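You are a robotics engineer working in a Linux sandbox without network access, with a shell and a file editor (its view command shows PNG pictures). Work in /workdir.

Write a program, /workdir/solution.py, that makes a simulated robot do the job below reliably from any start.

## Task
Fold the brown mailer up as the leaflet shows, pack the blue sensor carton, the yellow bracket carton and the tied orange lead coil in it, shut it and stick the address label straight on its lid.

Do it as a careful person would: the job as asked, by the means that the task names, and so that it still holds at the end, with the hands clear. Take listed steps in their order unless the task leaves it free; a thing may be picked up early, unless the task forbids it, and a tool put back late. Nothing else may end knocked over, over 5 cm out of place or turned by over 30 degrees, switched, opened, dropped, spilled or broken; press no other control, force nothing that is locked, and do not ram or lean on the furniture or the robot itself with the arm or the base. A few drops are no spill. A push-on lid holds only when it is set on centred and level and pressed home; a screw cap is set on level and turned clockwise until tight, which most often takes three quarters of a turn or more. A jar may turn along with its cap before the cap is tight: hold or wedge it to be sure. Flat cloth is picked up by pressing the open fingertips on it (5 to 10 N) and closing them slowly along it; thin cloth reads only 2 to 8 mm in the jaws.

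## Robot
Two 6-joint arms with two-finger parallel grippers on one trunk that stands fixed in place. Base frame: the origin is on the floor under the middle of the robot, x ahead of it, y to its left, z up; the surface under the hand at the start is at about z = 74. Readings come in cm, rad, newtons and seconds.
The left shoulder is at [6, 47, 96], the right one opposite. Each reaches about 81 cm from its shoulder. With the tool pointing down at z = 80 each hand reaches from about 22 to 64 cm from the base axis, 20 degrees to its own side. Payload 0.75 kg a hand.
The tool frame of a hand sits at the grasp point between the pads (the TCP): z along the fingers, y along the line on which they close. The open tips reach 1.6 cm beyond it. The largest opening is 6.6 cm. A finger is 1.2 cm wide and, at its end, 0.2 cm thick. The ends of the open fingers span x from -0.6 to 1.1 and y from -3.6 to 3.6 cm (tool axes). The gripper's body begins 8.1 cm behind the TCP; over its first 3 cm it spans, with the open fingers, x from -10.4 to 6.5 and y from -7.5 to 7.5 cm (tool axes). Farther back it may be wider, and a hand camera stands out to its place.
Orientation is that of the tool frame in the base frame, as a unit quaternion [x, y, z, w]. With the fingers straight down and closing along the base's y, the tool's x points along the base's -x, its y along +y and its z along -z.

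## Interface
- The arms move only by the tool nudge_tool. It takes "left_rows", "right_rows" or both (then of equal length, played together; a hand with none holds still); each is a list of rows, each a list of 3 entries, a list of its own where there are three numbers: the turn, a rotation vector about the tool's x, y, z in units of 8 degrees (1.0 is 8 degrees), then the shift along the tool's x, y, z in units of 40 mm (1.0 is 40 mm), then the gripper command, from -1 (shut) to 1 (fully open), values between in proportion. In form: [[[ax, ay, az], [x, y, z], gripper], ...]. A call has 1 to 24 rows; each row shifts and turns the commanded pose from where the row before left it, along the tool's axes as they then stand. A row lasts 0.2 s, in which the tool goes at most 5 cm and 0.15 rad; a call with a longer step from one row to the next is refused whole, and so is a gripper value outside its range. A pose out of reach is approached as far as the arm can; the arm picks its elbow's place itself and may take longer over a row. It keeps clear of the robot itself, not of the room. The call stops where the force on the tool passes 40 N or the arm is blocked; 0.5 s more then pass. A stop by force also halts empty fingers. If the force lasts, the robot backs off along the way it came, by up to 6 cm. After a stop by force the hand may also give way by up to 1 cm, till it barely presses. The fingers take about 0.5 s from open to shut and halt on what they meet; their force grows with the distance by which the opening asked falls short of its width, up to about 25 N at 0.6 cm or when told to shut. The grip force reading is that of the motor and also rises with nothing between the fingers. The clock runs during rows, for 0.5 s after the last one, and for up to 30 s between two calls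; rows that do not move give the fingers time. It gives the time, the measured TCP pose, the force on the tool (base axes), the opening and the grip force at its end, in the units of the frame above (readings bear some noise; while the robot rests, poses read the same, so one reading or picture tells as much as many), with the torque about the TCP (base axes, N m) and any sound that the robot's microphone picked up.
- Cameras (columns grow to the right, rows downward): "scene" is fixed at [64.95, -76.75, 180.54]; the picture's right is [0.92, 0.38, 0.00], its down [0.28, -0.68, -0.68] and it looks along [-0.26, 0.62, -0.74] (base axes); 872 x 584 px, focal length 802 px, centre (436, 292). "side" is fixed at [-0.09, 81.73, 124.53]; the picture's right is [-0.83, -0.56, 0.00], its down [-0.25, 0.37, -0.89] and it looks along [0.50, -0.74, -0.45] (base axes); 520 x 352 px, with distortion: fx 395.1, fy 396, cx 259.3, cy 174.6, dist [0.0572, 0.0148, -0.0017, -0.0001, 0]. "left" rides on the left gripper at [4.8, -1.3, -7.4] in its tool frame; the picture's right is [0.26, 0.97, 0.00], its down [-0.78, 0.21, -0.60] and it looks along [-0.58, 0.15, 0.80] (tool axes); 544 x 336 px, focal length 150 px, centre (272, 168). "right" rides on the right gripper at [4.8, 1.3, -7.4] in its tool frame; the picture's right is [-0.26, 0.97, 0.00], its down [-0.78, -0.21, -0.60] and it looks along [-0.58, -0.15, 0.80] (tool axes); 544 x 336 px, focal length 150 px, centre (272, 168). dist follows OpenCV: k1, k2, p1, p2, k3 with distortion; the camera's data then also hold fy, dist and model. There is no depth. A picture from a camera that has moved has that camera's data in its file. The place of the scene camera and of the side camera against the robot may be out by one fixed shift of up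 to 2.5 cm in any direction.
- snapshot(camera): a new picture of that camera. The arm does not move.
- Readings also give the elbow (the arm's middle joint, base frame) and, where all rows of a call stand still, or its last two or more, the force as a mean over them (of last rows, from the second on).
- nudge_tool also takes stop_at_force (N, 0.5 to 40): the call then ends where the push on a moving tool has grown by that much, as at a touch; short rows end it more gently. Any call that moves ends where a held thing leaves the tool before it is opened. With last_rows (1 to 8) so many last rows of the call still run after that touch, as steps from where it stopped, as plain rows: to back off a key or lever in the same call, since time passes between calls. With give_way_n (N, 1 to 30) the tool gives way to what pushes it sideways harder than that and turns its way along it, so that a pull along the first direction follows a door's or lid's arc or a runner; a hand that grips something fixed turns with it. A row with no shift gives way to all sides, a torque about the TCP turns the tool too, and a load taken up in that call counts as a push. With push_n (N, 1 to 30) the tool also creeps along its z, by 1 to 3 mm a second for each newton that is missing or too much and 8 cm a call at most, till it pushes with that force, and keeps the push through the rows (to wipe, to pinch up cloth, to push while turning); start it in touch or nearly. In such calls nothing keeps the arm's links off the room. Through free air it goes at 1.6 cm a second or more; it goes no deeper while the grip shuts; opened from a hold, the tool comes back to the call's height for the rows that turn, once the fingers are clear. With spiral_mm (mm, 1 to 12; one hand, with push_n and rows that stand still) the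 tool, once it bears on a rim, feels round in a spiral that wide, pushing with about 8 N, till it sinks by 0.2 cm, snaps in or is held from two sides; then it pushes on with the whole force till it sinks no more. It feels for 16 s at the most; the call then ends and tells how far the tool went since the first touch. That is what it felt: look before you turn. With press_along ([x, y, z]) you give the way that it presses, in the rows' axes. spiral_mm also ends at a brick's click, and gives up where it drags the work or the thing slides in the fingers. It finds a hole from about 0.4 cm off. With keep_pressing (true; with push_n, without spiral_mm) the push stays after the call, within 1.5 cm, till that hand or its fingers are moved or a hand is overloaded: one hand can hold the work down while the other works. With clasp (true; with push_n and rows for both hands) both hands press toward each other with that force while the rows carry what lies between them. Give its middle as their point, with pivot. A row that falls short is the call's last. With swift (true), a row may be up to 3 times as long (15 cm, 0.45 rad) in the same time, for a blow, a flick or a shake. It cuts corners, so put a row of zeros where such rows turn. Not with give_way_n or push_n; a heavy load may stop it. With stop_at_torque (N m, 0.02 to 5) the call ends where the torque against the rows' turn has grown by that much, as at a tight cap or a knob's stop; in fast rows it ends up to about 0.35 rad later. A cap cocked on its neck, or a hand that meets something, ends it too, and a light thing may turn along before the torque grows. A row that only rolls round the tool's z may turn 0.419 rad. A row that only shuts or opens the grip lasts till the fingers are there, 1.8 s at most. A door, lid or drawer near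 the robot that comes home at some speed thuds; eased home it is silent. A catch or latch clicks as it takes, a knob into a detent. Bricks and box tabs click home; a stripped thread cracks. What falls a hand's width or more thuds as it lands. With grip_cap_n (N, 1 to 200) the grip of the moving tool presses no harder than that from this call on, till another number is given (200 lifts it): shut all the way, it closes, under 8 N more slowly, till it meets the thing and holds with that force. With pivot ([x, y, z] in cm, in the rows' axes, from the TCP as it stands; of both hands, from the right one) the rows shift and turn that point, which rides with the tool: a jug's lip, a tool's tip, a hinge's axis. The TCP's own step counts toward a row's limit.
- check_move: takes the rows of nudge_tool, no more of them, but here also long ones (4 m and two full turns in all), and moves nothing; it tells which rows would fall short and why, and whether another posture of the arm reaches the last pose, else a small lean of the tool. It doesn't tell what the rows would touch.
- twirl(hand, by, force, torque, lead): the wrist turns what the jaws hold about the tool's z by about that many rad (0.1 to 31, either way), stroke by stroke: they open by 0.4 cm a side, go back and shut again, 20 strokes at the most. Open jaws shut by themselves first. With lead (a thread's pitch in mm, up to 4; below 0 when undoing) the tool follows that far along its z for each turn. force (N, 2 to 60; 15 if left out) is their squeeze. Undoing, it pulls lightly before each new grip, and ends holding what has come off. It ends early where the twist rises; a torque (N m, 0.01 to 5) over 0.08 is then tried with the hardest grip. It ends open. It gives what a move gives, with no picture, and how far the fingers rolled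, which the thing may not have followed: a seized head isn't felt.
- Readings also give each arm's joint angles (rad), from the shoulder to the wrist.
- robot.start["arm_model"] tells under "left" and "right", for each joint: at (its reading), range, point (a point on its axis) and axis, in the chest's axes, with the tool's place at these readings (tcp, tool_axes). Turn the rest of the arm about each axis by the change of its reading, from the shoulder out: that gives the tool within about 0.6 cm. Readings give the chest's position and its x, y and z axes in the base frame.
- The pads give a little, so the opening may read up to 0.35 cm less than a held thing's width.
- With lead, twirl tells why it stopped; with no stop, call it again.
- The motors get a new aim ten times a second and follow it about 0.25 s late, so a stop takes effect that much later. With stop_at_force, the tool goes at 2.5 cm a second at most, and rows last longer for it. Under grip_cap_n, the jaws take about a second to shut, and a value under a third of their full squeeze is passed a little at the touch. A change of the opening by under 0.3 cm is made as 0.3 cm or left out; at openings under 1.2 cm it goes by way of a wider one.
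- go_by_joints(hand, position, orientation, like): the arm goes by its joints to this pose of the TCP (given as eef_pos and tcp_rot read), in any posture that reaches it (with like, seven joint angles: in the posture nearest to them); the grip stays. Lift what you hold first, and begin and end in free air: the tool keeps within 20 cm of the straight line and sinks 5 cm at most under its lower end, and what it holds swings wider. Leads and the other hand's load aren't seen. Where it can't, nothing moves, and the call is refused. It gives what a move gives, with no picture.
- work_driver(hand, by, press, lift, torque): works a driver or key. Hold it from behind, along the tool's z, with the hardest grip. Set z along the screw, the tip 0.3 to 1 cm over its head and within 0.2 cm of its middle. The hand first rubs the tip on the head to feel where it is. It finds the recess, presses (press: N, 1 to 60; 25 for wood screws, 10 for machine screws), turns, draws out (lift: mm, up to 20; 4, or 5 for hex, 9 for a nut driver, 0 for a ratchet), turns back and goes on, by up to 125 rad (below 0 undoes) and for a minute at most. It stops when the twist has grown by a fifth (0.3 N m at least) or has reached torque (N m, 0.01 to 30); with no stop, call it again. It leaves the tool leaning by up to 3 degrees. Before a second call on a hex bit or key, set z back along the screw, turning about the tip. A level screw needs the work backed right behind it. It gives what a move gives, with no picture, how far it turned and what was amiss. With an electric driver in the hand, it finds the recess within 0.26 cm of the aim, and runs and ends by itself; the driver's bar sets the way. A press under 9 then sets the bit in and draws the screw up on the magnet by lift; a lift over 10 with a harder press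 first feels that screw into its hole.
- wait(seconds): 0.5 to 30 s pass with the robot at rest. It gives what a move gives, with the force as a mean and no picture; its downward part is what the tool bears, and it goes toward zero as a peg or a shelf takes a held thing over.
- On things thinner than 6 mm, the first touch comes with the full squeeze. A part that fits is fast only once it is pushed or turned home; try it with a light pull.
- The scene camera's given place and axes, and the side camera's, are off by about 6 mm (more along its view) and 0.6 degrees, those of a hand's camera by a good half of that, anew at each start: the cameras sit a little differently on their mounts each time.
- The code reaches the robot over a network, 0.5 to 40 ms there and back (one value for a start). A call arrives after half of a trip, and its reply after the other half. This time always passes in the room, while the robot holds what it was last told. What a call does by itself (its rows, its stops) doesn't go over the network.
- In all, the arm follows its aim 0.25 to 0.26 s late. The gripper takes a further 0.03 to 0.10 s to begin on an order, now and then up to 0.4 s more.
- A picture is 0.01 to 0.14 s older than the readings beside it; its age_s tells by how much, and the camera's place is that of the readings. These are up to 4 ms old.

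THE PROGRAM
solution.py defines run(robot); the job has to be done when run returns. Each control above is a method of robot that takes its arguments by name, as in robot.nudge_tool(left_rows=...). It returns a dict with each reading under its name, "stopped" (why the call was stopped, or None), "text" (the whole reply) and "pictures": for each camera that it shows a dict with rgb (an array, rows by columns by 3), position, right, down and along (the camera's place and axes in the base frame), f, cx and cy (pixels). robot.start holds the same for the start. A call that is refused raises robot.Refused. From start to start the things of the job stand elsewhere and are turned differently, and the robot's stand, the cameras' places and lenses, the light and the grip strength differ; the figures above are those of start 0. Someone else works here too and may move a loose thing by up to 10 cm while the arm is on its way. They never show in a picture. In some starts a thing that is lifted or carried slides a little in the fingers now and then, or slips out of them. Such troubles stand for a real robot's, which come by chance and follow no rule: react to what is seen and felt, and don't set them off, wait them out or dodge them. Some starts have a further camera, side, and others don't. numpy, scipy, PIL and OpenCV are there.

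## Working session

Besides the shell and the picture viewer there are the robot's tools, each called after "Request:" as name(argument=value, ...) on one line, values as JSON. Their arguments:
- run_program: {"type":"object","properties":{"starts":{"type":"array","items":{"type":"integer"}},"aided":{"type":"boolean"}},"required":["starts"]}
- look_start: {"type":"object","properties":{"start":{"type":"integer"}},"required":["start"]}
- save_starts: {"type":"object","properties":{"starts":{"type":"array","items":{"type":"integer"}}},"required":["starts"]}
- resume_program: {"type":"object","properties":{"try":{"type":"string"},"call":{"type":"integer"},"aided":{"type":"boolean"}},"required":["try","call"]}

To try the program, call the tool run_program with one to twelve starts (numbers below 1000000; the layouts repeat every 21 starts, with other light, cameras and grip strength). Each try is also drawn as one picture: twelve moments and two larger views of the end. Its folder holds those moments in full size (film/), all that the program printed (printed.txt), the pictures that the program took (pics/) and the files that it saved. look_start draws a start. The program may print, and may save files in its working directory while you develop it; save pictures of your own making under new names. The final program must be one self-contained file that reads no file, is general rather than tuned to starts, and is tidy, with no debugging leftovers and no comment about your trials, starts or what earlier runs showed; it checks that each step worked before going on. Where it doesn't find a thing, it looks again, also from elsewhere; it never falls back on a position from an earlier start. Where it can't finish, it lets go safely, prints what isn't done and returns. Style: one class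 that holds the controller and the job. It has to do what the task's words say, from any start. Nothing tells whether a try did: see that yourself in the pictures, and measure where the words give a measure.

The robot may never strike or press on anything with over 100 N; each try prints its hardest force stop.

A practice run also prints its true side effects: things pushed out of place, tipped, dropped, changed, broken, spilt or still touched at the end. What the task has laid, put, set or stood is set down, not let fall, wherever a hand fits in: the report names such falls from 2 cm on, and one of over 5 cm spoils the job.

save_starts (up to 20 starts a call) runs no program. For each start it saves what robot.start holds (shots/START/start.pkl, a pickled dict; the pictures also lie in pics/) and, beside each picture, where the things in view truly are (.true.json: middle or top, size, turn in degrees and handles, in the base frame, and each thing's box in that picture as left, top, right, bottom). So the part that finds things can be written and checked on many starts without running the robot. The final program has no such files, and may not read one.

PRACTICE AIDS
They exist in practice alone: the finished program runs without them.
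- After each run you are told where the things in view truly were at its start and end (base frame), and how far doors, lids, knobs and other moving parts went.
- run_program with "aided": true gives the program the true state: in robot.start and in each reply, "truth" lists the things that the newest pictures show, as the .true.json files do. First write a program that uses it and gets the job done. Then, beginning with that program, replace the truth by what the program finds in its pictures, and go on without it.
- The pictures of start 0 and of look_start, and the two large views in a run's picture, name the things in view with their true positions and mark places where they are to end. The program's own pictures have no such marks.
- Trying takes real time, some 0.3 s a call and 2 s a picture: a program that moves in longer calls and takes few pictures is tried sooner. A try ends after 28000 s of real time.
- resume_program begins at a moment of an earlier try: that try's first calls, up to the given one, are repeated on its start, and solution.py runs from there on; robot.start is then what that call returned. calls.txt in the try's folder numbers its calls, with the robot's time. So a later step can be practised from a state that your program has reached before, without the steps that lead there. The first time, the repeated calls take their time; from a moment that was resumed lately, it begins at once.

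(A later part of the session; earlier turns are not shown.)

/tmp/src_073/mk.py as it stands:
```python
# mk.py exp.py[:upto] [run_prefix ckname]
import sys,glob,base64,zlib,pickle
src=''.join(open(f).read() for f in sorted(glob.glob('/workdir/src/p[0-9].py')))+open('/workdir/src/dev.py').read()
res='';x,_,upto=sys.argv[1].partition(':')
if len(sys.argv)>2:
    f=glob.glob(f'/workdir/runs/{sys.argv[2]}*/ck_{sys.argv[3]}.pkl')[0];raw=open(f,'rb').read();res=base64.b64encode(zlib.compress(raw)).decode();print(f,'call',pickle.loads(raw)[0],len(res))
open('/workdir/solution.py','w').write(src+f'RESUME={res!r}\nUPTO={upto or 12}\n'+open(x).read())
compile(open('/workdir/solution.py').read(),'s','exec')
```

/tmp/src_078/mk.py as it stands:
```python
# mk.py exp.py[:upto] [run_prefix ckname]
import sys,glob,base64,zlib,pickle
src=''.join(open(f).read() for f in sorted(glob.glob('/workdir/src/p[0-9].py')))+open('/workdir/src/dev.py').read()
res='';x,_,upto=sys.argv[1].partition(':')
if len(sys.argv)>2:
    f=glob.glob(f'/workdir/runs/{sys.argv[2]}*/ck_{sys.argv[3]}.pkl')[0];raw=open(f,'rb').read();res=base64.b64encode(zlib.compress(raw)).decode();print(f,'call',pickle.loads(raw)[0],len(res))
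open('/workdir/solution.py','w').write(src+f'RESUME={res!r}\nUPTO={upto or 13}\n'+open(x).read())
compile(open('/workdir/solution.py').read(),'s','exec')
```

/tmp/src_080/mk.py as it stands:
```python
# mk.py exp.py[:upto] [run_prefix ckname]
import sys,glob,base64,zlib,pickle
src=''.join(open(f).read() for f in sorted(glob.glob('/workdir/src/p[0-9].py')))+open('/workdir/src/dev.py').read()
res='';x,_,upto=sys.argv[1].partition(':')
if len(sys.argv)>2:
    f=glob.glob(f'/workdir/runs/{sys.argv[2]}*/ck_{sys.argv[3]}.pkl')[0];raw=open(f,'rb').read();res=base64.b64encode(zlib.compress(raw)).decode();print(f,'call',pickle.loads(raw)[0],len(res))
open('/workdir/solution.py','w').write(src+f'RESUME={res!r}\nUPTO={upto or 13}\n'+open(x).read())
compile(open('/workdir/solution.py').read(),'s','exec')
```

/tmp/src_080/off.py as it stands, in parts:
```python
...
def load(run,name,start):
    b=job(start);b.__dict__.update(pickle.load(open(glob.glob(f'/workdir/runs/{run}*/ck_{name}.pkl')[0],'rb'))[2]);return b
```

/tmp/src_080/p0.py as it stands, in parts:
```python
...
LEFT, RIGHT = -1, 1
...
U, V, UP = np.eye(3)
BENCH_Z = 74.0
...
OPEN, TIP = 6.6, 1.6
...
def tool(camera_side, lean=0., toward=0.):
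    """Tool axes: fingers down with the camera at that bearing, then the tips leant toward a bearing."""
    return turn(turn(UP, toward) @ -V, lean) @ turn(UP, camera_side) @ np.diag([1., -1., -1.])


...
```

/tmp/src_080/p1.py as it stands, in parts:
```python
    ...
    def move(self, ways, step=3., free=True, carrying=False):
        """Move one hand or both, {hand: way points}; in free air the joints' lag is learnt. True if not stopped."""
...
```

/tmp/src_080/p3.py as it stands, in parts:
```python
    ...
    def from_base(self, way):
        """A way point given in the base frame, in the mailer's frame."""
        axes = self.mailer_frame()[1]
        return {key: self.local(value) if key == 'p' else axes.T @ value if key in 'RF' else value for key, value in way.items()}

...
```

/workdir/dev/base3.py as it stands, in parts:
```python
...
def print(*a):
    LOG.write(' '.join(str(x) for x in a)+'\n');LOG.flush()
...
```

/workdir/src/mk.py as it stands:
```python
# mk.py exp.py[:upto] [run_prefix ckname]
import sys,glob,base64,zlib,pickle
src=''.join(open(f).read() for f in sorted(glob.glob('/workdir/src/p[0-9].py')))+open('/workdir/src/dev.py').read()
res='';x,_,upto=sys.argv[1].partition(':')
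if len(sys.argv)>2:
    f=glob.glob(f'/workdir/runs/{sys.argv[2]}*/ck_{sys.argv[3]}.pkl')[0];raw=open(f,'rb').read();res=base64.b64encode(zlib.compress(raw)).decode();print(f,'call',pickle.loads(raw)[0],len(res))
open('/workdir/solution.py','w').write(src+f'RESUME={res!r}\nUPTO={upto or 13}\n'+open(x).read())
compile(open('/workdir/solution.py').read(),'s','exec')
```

```bash
cd /workdir; ./S 081; ./L 170 081_start22 '## 9' | tail -42;  ./L 170 081_start23 '## 9' | sed -n '16,62p'; ./L 200 081_start21 | grep -B6 -A6 '!!!'
```

```text
== 081_start21 ## 12 stick the label on | DONE end t=833 calls 460  BAD=1 stops=1
== 081_start22 ## 9 pack the goods | end t=643 calls 371  BAD=0 stops=12
EXC 1734:experiment 1551:pack_goods 1379:pack 1199:find_goods 340:move 267:trace raise RuntimeError(f'the {NAME[hand]} hand cannot reach where it has to') RuntimeError: the left hand cannot reach where it has to
== 081_start23 ## 12 stick the label on | DONE end t=844 calls 470  BAD=1 stops=0
== 081_start32 ## 12 stick the label on | DONE end t=854 calls 474  BAD=0 stops=0
== 081_start33 ## 12 stick the label on | DONE end t=845 calls 457  BAD=1 stops=0
== 081_start36 ## 12 stick the label on | DONE end t=906 calls 505  BAD=1 stops=2
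== 081_start37 ## 12 stick the label on | DONE end t=879 calls 486  BAD=1 stops=0
== 081_start39 ## 12 stick the label on | DONE end t=892 calls 486  BAD=1 stops=0
== 081_start40 ## 12 stick the label on | DONE end t=882 calls 486  BAD=0 stops=0
== 081_start41 ## 12 stick the label on | DONE end t=813 calls 442  BAD=0 stops=3
 302 t=559 lower l tip [-4. 0.9 5.1] err [-0.3 0.2 -0.8] F [0. 1. 2.] gap 3.47 32.7
 303 t=560 lower l tip [-4.1 0.9 3.8] err [-0.5 0.2 -0.7] F [0. 1. 1.] gap 3.47 33.0
 304 t=561 lower l tip [-4.1 0.7 2.5] err [-0.5 0.1 -0.9] F [-2. -1. 0.] gap 3.47 32.5
 305 t=562 lower l tip [-3.8 0.8 1.8] err [-0.4 0.1 -0.8] F [-4. -2. 1.] gap 3.47 32.9
 306 t=563 lower l tip [-5.1 1. 1.8] err [-0.4 0.3 -0.7] F [ 6. 3. -3.] gap 3.47 32.6
 307 t=564 lower l tip [-5. 0.7 1.7] err [-0.3 0.1 -0.7] F [ 5. 3. -2.] gap 3.47 32.7
 308 t=565 lower l tip [-5.2 0.7 1.1] err [-0.4 0. -0.9] F [-1. 0. 1.] gap 3.47 32.7
 #309 pic65 TRUE [39.9, 3.7] -89.0 front=89 back=89 fearL=90 bearL=90 outerL=90 ridgeL=81 innerL=98 innerR=99
 goods 309 pic 65 blue s [41.8 47.8] [0.15] err [ 1.3 38.8] 71 z 75.6 tilt 13 loc [-6. 0.6]
 look pic66 l ok 104 0.50 [ 40. 3.1 -89.7] err [ 0.1 -0.8 -0.7] front=89(89) back=89(89) fearL=90(90) bearL=90(90) outerL=90(90) ridgeL=80(81) innerL=99(98) fearR=90 bear
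 goods 312 pic 66 blue s [40.6 8.6] [0.18] err [ 0.2 -0.7] 0 z 75.2 tilt 0 loc [-6.2 0.4]
 goods 315 pic 67 yellow [30.8 52.5] [0.12] err [1.9 0. ] 1 z 74.9 tilt 0 loc [-49.5 -10.8]
 goods 321 pic 69 yellow [30.8 52.5] [] err [7. 3.1] 1 z 74.9 tilt 0 loc [-46.4 -15.9]
 goods 324 pic 70 yellow [30.8 52.5] [] err [7. 3.1] 1 z 74.9 tilt 0 loc [-46.4 -15.9]
 goods 327 pic 71 yellow [30.8 52.5] [] err [7. 3.1] 1 z 74.9 tilt 0 loc [-46.4 -15.9]
 goods 330 pic 72 yellow [24.5 49. ] [0.33] err [ 0.7 -0.4] 3 z 74.9 tilt 0 loc [-46.4 -15.9]
!!! None [('left hand out of reach, approached as far as the arm can', "row 4 (row 4: the arm would meet the robot's body; short by 0.8 cm and 0.0 rad)")]
 goods 333 pic 73 yellow [24.9 48.9] [0.15] err [ 1.1 -0.5] 1 z 74.9 tilt 0 loc [-46.4 -15.9]
!!! None [('left hand out of reach, approached as far as the arm can', "row 1 (row 1: the arm would meet the robot's body; short by 2.5 cm and 0.017 rad)")]
!!! None [('left hand out of reach, approached as far as the arm can', "row 1 (row 1: the arm would meet the robot's body; short by 4.1 cm and 0.052 rad)")]
 335 t=599 lower l tip [-45. -15.3 6.6] err [-0.1 -0.3 5.8] F [1. 1. 2.] gap 6.6 0.0
!!! None [('left hand out of reach, approached as far as the arm can', "row 1 (row 1: the arm would meet the robot's body; short by 3.1 cm and 0.035 rad)")]
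!!! None [('left hand out of reach, approached as far as the arm can', "row 5 (row 5: the arm would meet the robot's body; short by 1.0 cm and 0.017 rad)")]
!!! None [('left hand out of reach, approached as far as the arm can', "row 1 (row 1: the arm would meet the robot's body; short by 4.1 cm and 0.017 rad)")]
shoved yellow bracket carton [24.9 48.94 74.9 ] [29.13 47.41 74.9 ]
 goods 344 pic 74 yellow [24.8 49. ] [0.46] err [ 1. -0.4] 3 z 74.9 tilt 0 loc [-46.4 -15.9]
 goods 347 pic 75 yellow [25. 49.] [0.22] err [ 1.2 -0.4] 1 z 74.9 tilt 0 loc [-46.4 -15.9]
!!! None [('left hand out of reach, approached as far as the arm can', "row 1 (row 1: the arm would meet the robot's body; short by 0.8 cm and 0.017 rad)")]
!!! None [('left hand out of reach, approached as far as the arm can', "row 1 (row 1: the arm would meet the robot's body; short by 2.8 cm and 0.052 rad)")]
 349 t=618 lower l tip [-45.2 -14.8 5.1] err [-0.3 0.5 4.3] F [0. 0. 1.] gap 6.6 0.0
!!! None [('left hand out of reach, approached as far as the arm can', "row 1 (row 1: the arm would meet the robot's body; short by 2.3 cm and 0.052 rad)")]
!!! None [('left hand out of reach, approached as far as the arm can', "row 5 (row 5: the arm would meet the robot's body; short by 1.5 cm and 0.017 rad)")]
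!!! None [('left hand out of reach, approached as far as the arm can', "row 1 (row 1: the arm would meet the robot's body; short by 4.2 cm and 0.035 rad)")]
shoved yellow bracket carton [24.96 48.96 74.9 ] [29.19 47.42 74.9 ]
 goods 361 pic 77 yellow [29.2 47.4] [] err [ 5.4 -2. ] 1 z 74.9 tilt 0 loc [-46.4 -15.9]
 goods 364 pic 78 yellow [29.2 47.4] [] err [ 5.4 -2. ] 1 z 74.9 tilt 0 loc [-46.4 -15.9]
 goods 367 pic 79 yellow [29.2 47.4] [] err [ 5.4 -2. ] 1 z 74.9 tilt 0 loc [-46.4 -15.9]
!!! None [('left hand out of reach, approached as far as the arm can', 'row 1 (row 1: the arm is stretched; short by 2.7 cm and 0.035 rad)')]
 goods 370 pic 80 yellow [29.2 47.4] [] err [ 5.4 -2. ] 1 z 74.9 tilt 0 loc [-46.4 -15.9]
unreachable -1 {'p': array([-24.89, 17.44, 24. ])} 1.0 [-0.38 0.95 0.27 0.11 2. 1.16]
EXC 1734:experiment 1551:pack_goods 1379:pack 1199:find_goods 340:move 267:trace raise RuntimeError(f'the {NAME[hand]} hand cannot reach where it has to') RuntimeError: t
end t=643 calls 371
 309 t=548 lower l tip [-5.1 0.4 1.7] err [-0.3 0.3 0. ] F [-2. -1. 1.] gap 3.48 33.2
 310 t=549 lower l tip [-5. 0.6 1.6] err [-0.1 0.4 0.4] F [-4. -4. 5.] gap 3.48 32.8
 #311 pic65 TRUE [39.9, 3.3] -89.0 front=89 back=89 fearL=90 bearL=90 outerL=90 ridgeL=81 innerL=98 innerR=97
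 goods 311 pic 65 blue s [49.8 48. ] [0.14] err [ 9.5 39.8] 69 z 75.6 tilt 12 loc [-5.5 0.4]
 look pic66 l ok 100 0.50 [ 40.2 2.6 -89.2] err [ 0.3 -0.6 -0.2] front=90(89) back=89(89) fearL=90(90) bearL=90(90) outerL=90(90) ridgeL=80(81) innerL=99(98) fearR=90 bea
 goods 314 pic 66 blue s [40.7 7.8] [0.13] err [ 0.3 -0.5] 1 z 75.2 tilt 0 loc [-5.7 0.3]
 goods 317 pic 67 yellow [38.7 48. ] [0.07] err [ 1. -0.7] -1 z 74.9 tilt 0 loc [-46.1 -1.8]
 319 t=562 lower l tip [-44.5 -1.2 1.1] err [0.1 0. 0. ] F [1. 1. 1.] gap 6.58 0.1
 320 t=562 lower l tip [-44.5 -1.1 0.6] err [0. 0.1 0.1] F [ 0. -2. 2.] gap 6.58 0.1
 321 t=565 gripped l tip [-44.6 -1.2 0.4] err [-0. 0. -0.1] F [1. 2. 2.] gap 3.49 32.6
 look pic68 l ok 103 0.50 [ 40.2 2.7 -89.3] err [ 0.3 -0.5 -0.3] front=90(89) back=89(89) fearL=90 bearL=90 outerL=90 ridgeL=80(81) innerL=99 fearR=90 bearR=90(90) outerR
 astray [ 0.04 -0.09 0.4 ]
 324 t=571 lower l tip [0.5 0.8 7.1] err [-0.5 0.3 -0.5] F [-0. 1. 1.] gap 3.47 32.3
 325 t=572 lower l tip [0.6 0.7 5.8] err [-0.6 0.2 -0.4] F [1. 0. 2.] gap 3.47 32.3
 326 t=573 lower l tip [0.8 0.7 4.9] err [-0.4 0.2 -0.4] F [-5. -3. 0.] gap 3.47 32.3
 327 t=574 lower l tip [0.7 0.7 3.4] err [-0.5 0.2 -0.5] F [0. 2. 0.] gap 3.47 32.1
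 328 t=575 lower l tip [0.8 0.6 2.7] err [-0.5 0.1 -0.1] F [-4. -3. 6.] gap 3.47 32.6
 331 t=578 lower l tip [1.6 0.7 3. ] err [-0.2 0.2 -0.5] F [-6. -1. 0.] gap 3.47 32.1
 332 t=579 lower l tip [1.5 0.8 2.7] err [-0.3 0.3 -0.1] F [1. 1. 3.] gap 3.47 32.1
 333 t=580 lower l tip [1.7 0.5 1.7] err [-0.2 0.1 0.1] F [-3. -2. 6.] gap 3.49 33.0
 #335 pic69 TRUE [40.2, 3.0] -89.0 front=89 back=89 ridgeL=81 innerL=98 fearR=90 bearR=90 outerR=90 ridgeR=82 innerR=97
 goods 335 pic 69 yellow [38.7 48. ] [0.26] err [-2.8 46.4] 68 z 75.4 tilt 3 loc [1.1 1.3]
 look pic70 l ok 107 0.75 [ 40.4 2.4 -88.9] err [ 0.2 -0.6 0.1] front=90(89) back=89(89) fearL=90 bearL=90 outerL=90 ridgeL=80(81) innerL=99 fearR=90(90) bearR=90(90) out
 goods 338 pic 70 yellow [41.7 1. ] [0.13] err [ 0.2 -0.6] 1 z 75.2 tilt 0 loc [0.8 1.1]
 goods 342 pic 71 orange [51.4 58.4] [0.06] err [ 0.9 -0.8] -88 z 74.8 tilt 0 loc [-56.6 11.2]
 344 t=594 lower l tip [-57. 10.5 1.2] err [ 0.2 -0.1 -0.1] F [0. 0. 1.] gap 3.24 0.1
 345 t=595 lower l tip [-57.1 10.7 0.6] err [0.1 0. 0.1] F [ 1. -3. 2.] gap 3.24 0.1
 346 t=598 gripped l tip [-57.3 10.9 0.6] err [-0.1 0.3 0. ] F [ 1. -1. 3.] gap 1.18 33.1
 look pic72 l ok 113 0.75 [ 40.4 2.4 -89. ] err [ 0.2 -0.6 0. ] front=90(89) back=89(89) fearL=90 bearL=90 outerL=90 ridgeL=80 innerL=99 fearR=90(90) bearR=90(90) outerR=
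 astray [-0.09 0.02 0.35]
 350 t=606 lower l tip [ 2.6 -1. 7.4] err [-0.4 0.5 0.1] F [-5. -2. 0.] gap 1.16 32.6
 351 t=607 lower l tip [ 2.6 -1.3 5.6] err [-0.4 0.4 -0.1] F [-1. -0. 1.] gap 1.16 32.8
 352 t=608 lower l tip [ 2.7 -1.2 4.9] err [-0.4 0.5 0.1] F [1. 1. 1.] gap 1.16 33.0
 353 t=609 lower l tip [ 2.6 -1.3 3.1] err [-0.5 0.5 -0.2] F [-2. -1. 0.] gap 1.16 33.3
 354 t=610 lower l tip [ 2.8 -1.2 2.7] err [-0.3 0.5 0.1] F [-4. -2. 2.] gap 1.16 32.6
 355 t=611 lower l tip [ 3. -1.1 2.6] err [-0. 0.7 1.2] F [-2. -1. 15.] gap 1.16 32.8
 358 t=614 lower l tip [ 3.4 -1. 2.6] err [-0.2 0.5 0.1] F [-5. -3. 2.] gap 1.16 32.8
 359 t=615 lower l tip [ 3.8 -1. 2.6] err [0.1 0.7 1.2] F [0. 0. 8.] gap 1.16 32.7
 #361 pic73 TRUE [40.0, 2.9] -89.0 front=89 back=89 innerL=98 fearR=90 bearR=90 outerR=90 ridgeR=82 innerR=97
 goods 361 pic 73 orange [51.4 58.4] [0.29] err [12.7 61. ] -45 z 76.9 tilt 1 loc [ 4.9 -1.8]
 look pic74 l ok 109 0.50 [ 40.2 2.3 -89.6] err [ 0.2 -0.6 -0.6] front=90(89) back=89(89) fearL=90 bearL=90 outerL=90 ridgeL=80 innerL=99 fearR=90(90) bearR=90(90) outerR
 goods 364 pic 74 orange [39.1 -3.2] [0.2] err [ 0.2 -0.8] -54 z 76.1 tilt 22 loc [ 4.7 -1.3]
shoved orange lead coil [39.07 -3.25 74.85] [39.06 -2.3 74.85]
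== ck s10 376 t=647
## 10 crease the tuck
 look pic75 l ok 324 0.50 [ 40.2 3.5 -89.8] err [ 0.3 -0.3 -0.8] front=90 back=89 fearL=90 bearL=90(90) outerL=90(90) ridgeL=80(81) innerL=99(98) fearR=90 bearR=90 outerR
 look pic76 r ok 355 0.50 [ 40.2 3.4 -89.9] err [ 0.3 -0.4 -0.9] front=89 back=89 fearL=90 bearL=90(90) outerL=90(90) ridgeL=80(81) innerL=99(98) fearR=90 bearR=90 outerR
 goods 40 pic 16 orange [54.8 23.9] [0.05] err [ -0.4 -24.4] 50 z 75.0 tilt 0 loc [53.7 6.3]
 goods 43 pic 17 orange [55.1 48. ] [0.06] err [-0.1 -0.3] 50 z 74.8 tilt 0 loc [53.7 6.3]
== ck s2 43 t=63
## 2 lay the blank square
 look pic19 l ok 227 0.25 [39. -3.3 65.9] err [-0.3 0. -0.1] 
 look pic19 r ok 207 0.25 [39. -3.3 65.9] err [-0.3 -0. -0.1] 
!!! stopped in row 24 (left hand): the force on the tool passed its limit at 40 N (the readings are from after the stop)
 56 t=83 dragged l tip [26.5 5.6 -0.1] err [0. 0. 0.] F [-1. -6. 1.] gap 0.0 0.0
 56 t=83 dragged r tip [-6.2 12.6 -0. ] err [0. 0. 0.] F [1. 1. 2.] gap 0.0 26.3
 look pic21 l BAD 70 1.75 [27.4 2.7 3. ] err [ -4. -4.9 -30. ] 
 look pic21 r ok 154 0.25 [30.9 7.5 32.2] err [-0.5 -0.1 -0.8] 
blank [ 0.66 31. 7.5 ] 32.0
 look pic23 l ok 183 0.25 [31. 7.4 32.4] err [-0.4 -0.2 -0.6] 
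```

```bash
cd /workdir; cat > /tmp/scan.py <<'E'
import pickle,sys,glob,numpy as np
for d in sorted(sum([glob.glob(f'/workdir/runs/{p}*') for p in sys.argv[1:]],[])):
    f=open(d+'/rec.pkl','rb');last={};near={};out=[];slip=[]
    while 1:
        try:n,name,kw,o=pickle.load(f)
        except EOFError:break
        if o.get('stopped') and 'left the tool' in o['stopped']: slip.append(n)
        for k in last:
            for h in('left','right'):
                p=np.array(o[h+'_eef_pos'])
                if k=='brown mailer':
                    if np.linalg.norm(p[:2]-last[k][:2])<30 and p[2]<84 and (p[2]<78 or o[h+'_finger_gap']<3): near[k]=1
                elif np.linalg.norm(p-last[k])<5: near[k]=1
        for t in o.get('truth',[]) if name=='snapshot' else []:
            k=t['name']
            if k in('brown mailer','blue sensor carton','yellow bracket carton','tied orange lead coil'):
                c=np.array(t['centre'])
                if k in last and np.linalg.norm(c-last[k])>1.5 and not near.get(k) and not(k!='brown mailer' and last[k][1]<16 and c[1]<16): out.append(f"{n} t={o['time']:.0f} {k[:8]} {last[k][:2]}->{c[:2]}")
                last[k]=c;near[k]=0
    print(d.split('/')[-1],out,'slips',slip)
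E
python3 /tmp/scan.py 074 075 076 077 078 080 081 | cut -c1-260
```

```text
Traceback (most recent call last):
  File "/tmp/scan.py", line 10, in <module>
    p=np.array(o[h+'_eef_pos'])
               ~^^^^^^^^^^^^^^
KeyError: 'left_eef_pos'
```

```bash
cd /workdir; sed -i "s/        for k in last:/        for k in last if 'left_eef_pos' in o else []:/; s/t={o\['time'\]:.0f} //" /tmp/scan.py; python3 /tmp/scan.py 074 075 076 077 078 080 081 | cut -c1-260
```

```text
074_start0 [] slips []
075_start0 [] slips []
076_start15 ['273 blue sen [33.2 49. ]->[37.2 56.7]'] slips [280]
076_start19 ['69 yellow b [67.2 26.6]->[61.6 31. ]', '82 tied ora [41.4 48.3]->[40.6 50.3]'] slips [46, 382]
076_start3 [] slips []
076_start7 [] slips []
077_start7 [] slips []
078_start0 [] slips []
078_start1 ['404 brown ma [42.4  4.4]->[43.7 -7.9]', '415 brown ma [44.  -7.9]->[ 44.1 -20. ]'] slips []
078_start2 [] slips []
078_start3 ['328 blue sen [43.9 48.5]->[38.  45.5]', '331 blue sen [38.  45.5]->[36.3 44.6]', '339 brown ma [39.2  2.9]->[40.  -4.1]', '344 brown ma [40.  -4.1]->[41.  -5.4]', '361 brown ma [41.  -6.5]->[41.9 -7.5]', '364 brown ma [41.9 -7.5]->[41.5 -4.5]'] sl
078_start4 [] slips []
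078_start5 ['337 brown ma [40.6  2.3]->[42.7  1.5]', '344 brown ma [42.7  1.5]->[40.7  3.1]'] slips []
078_start6 [] slips []
078_start7 ['309 yellow b [36.3 48.2]->[30.9 52.9]'] slips []
080_start29 [] slips []
080_start3 ['25 blue sen [43.8 39.7]->[38.2 40.1]'] slips []
080_start30 ['379 brown ma [38.6  1.7]->[40.9  1.1]', '386 brown ma [40.9  1.1]->[38.9  1.9]'] slips []
080_start31 ['44 tied ora [53.1 30.8]->[55.5 36.6]'] slips []
080_start32 [] slips [34]
080_start33 [] slips []
080_start34 ['45 blue sen [44.5 23.3]->[36.5 26.3]'] slips []
080_start35 [] slips []
080_start37 [] slips []
080_start38 [] slips []
081_start21 ['295 blue sen [28.4 40.9]->[34.  45.1]'] slips []
081_start22 ['315 yellow b [32.1 54.4]->[28.9 52.5]', '318 yellow b [28.9 52.5]->[23.8 49.4]'] slips []
081_start23 [] slips []
081_start32 [] slips []
081_start33 ['60 tied ora [59.4 20.6]->[61.7 24.9]', '372 brown ma [39.5  3.2]->[41.7  2.7]', '379 brown ma [41.7  2.7]->[39.6  3.3]'] slips []
081_start36 ['61 yellow b [51.5 27.8]->[61.  27.4]'] slips [54]
081_start37 [] slips []
081_start39 ['399 brown ma [40.4  3. ]->[42.4  2.5]', '406 brown ma [42.4  2.5]->[40.7  3.1]'] slips []
081_start40 [] slips []
081_start41 ['358 brown ma [39.6  2.6]->[41.3  2.4]'] slips [235]
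```

```bash
cd /workdir/src; cat > xc.py <<'EOF'
def experiment(b):
    out=[]
    for side in (-60,-15,30,75,120,165,210):
        b.move({LEFT:[b.from_base(dict(p=[38,44,BENCH_Z+22],R=tool(side),gap=OPEN,sweep=True))]})
        p0,R0=b.command[LEFT]
        for lean,toward in ((0,180),(15,180),(30,180),(15,0),(20,90),(20,-90)):
            R=tool(side,lean,toward)
            for y in (28,38,47,56,64):
                top=np.array([36,y,BENCH_Z+.5])-TIP*R[:,2]
                rows=[[(Rotation.from_matrix(R0.T@R).as_rotvec(degrees=True)/8).tolist(),((top-p0)@R0/4).tolist(),1.]]+[[[0,0,0],(-1*U@R/4).tolist(),1.]]*17
                r=b.robot.check_move(left_rows=rows)
                out.append((side,lean,toward,y,r['text']))
    pickle.dump(out,open('reach.pkl','wb'))
EOF
python3 mk.py xc.py
```

```text
(no output)
```

Request:
run_program(starts=[1], aided=true)

```text
start 1: the program ran to its end; ended at 37 s after 219 calls; force stops 0; side effects: none; picture: runs/082_start1/film.png
truly, at the start (base frame, cm): brown mailer middle [28.1, 6.6, 74.1], turned -120.0 degrees; blue sensor carton middle [40.8, 36.2, 74.9], turned 136.0 degrees; brown mailer inside top [28.5, 6.4, 74.3], turned -120.0 degrees; yellow bracket carton middle [44.4, 24.5, 74.9], turned 115.0 degrees; tied orange lead coil middle [56.7, 31.4, 74.8], turned 5.0 degrees; address label middle [41.4, -35.2, 81.5], turned -76.0 degrees; brown mailer right back ear middle [29.7, -7.6, 74.1], turned to 0.0 degrees (shut 90.0, open 0.0); brown mailer right outer wall middle [22.0, -4.1, 74.1], turned to -0.0 degrees (shut 90.0, open 0.0); brown mailer right wall top middle [20.4, -6.9, 74.1], turned to 0.0 degrees (shut 90.0, open 0.0); brown mailer right lid wing middle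 [37.8, -10.9, 74.1], turned to 0.0 degrees (shut 90.0, open 0.0); brown mailer right inner wall middle [18.8, -9.6, 74.1], turned to 0.0 degrees (shut 90.0, open 0.0); brown mailer back wall middle [35.5, 2.3, 74.1], turned to -0.0 degrees (shut 90.0, open 0.0); brown mailer lid middle [42.8, -1.8, 74.1], turned to -0.0 degrees (shut 90.0, open 0.0); brown mailer right front ear middle [15.1, 0.8, 74.1], turned to -0.0 degrees (shut 90.0, open 0.0); brown mailer left inner wall middle [37.4, 22.8, 74.1], turned to 0.0 degrees (shut 90.0, open 0.0); brown mailer front wall middle [20.7, 10.8, 74.1], turned to 0.0 degrees (shut 90.0, open 0.0)
truly, at the end (base frame, cm): brown mailer middle [28.1, 6.6, 74.1], turned -120.0 degrees; blue sensor carton middle [40.8, 36.2, 74.9], turned 136.0 degrees; brown mailer inside top [28.5, 6.4, 74.3], turned -120.0 degrees; yellow bracket carton middle [44.4, 24.5, 74.9], turned 115.0 degrees; tied orange lead coil middle [56.7, 31.4, 74.8], turned 5.0 degrees; address label middle [41.4, -35.2, 81.5], turned -76.0 degrees; brown mailer left inner wall middle [37.4, 22.8, 74.1], turned to 0.0 degrees (shut 90.0, open 0.0); brown mailer right back ear middle [29.7, -7.6, 74.1], turned to 0.0 degrees (shut 90.0, open 0.0); brown mailer right outer wall middle [22.0, -4.1, 74.1], turned to -0.0 degrees (shut 90.0, open 0.0); brown mailer right wall top middle [20.4, -6.9, 74.1], turned to 0.0 degrees (shut 90.0, open 0.0); brown mailer right lid wing middle [37.8, -10.9, 74.1], turned to 0.0 degrees (shut 90.0, open 0.0); brown mailer right inner wall middle [18.8, -9.6, 74.1], turned to 0.0 degrees (shut 90.0, open 0.0); brown mailer left wall top middle [35.8, 20.0, 74.1], turned to 0.0 degrees (shut 90.0, open 0.0); brown mailer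 back wall middle [35.5, 2.3, 74.1], turned to -0.0 degrees (shut 90.0, open 0.0); brown mailer left front ear middle [26.5, 20.7, 74.1], turned to -0.0 degrees (shut 90.0, open 0.0); brown mailer lid middle [42.8, -1.8, 74.1], turned to -0.0 degrees (shut 90.0, open 0.0)
truly, parts that move: brown mailer right back ear turns from 90 (shut) to 0 (open) degrees: 0 at the start, 0 to 0 on the way, 0 at the end; brown mailer right outer wall turns from 90 (shut) to 0 (open) degrees: -0 at the start, -0 to -0 on the way, -0 at the end; brown mailer right wall top turns from 90 (shut) to 0 (open) degrees: 0 at the start, 0 to 0 on the way, 0 at the end; brown mailer right lid wing turns from 90 (shut) to 0 (open) degrees: 0 at the start, 0 to 0 on the way, 0 at the end; brown mailer right inner wall turns from 90 (shut) to 0 (open) degrees: 0 at the start, 0 to 0 on the way, 0 at the end; brown mailer back wall turns from 90 (shut) to 0 (open) degrees: -0 at the start, -0 to -0 on the way, -0 at the end; brown mailer lid turns from 90 (shut) to 0 (open) degrees: -0 at the start, -0 to -0 on the way, -0 at the end; brown mailer right front ear turns from 90 (shut) to 0 (open) degrees: -0 at the start, -0 to -0 on the way, -0 at the end
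```

```bash
cd /workdir; python3 - <<'E'
import pickle,re
o=pickle.load(open('runs/082_start1/reach.pkl','rb'))
print(o[2][4][:700])
T={}
for side,lean,tw,y,t in o:
    m=re.findall(r'row (\d+): ([^;]*);',t)
    m=[x for x in m]
    T.setdefault((lean,tw,side),[]).append('%2d%s'%(37-int(m[0][0])+1,'b' if 'body' in m[0][1] else '?') if m else ' - ')
for k in sorted(T): print(k,*T[k])
E
```

```text
left hand would fall short: row 14, 15, 16, 17, 18 (row 14: the arm would meet the robot's body; short by 1.3 cm and 0.0 rad; no clear posture reaches the last pose from here)
(0, 180, -60) 24b 24b 24b 25b 23b
(0, 180, -15) 37? 37? 28b 22b 22b
(0, 180, 30) 23b 23b 27b 27b 37?
(0, 180, 75) 25b 25b 25b 25b 20b
(0, 180, 120) 24b 24b 24b 24b 24b
(0, 180, 165) 23b 23b 23b 23b 22b
(0, 180, 210) 23b 23b 23b 23b 22b
(15, 0, -60) 37? 34? 28b 28b 27b
(15, 0, -15) 37? 37? 31b 31b 24b
(15, 0, 30) 30b 30b 30b 37? 37?
(15, 0, 75) 28b 28b 28b 32? 34?
(15, 0, 120) 27b 27b 27b 27b 27b
(15, 0, 165) 26b 26b 26b 26b 23b
(15, 0, 210) 25b 25b 25b 25b 25b
(15, 180, -60) 22b 22b 22b 22b 20b
(15, 180, -15) 37? 24? 24b 20b 20b
(15, 180, 30) 21b 21b 23b 23b  - 
(15, 180, 75) 22b 22b 22b 22b  - 
(15, 180, 120) 22b 22b 22b 22b 20b
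(15, 180, 165) 20b 20b 20b 20b 20b
(15, 180, 210) 21b 21b 21b 21b  - 
(20, -90, -60) 25b 25b 25b 24b  - 
(20, -90, -15) 26b 28b 28b 22b  - 
(20, -90, 30) 28? 37? 37? 37? 37?
(20, -90, 75) 25b 25b 25b 25b 21?
(20, -90, 120) 24b 24b 24b 24b  - 
(20, -90, 165) 24b 24b 24b 24b  - 
(20, -90, 210) 23b 23b 23b 22b  - 
(20, 90, -60) 34? 30? 27? 25b 25b
(20, 90, -15) 37? 37? 37? 37? 37?
(20, 90, 30) 26b 27b 27b 27b 27b
(20, 90, 75) 25b 25b 25b 25b 23b
(20, 90, 120) 25b 25b 25b 25b 25b
(20, 90, 165) 23b 23b 24b 24b 24b
(20, 90, 210) 23b 23b 23b 23b 23b
(30, 180, -60) 20b 20b 20b 20b  - 
(30, 180, -15) 37?  -   -   -   - 
(30, 180, 30)  -   -   -   -   - 
(30, 180, 75) 20b 20b 20b 20b  - 
(30, 180, 120) 20b 20b 20b 20b  - 
(30, 180, 165)  -   -   -   -   - 
(30, 180, 210)  -   -   -   -   - 
```

```bash
cd /workdir; python3 sheet.py 081_start22 left 4 0.72 - p67-80
```

```text
/workdir/runs/081_start22 14
```

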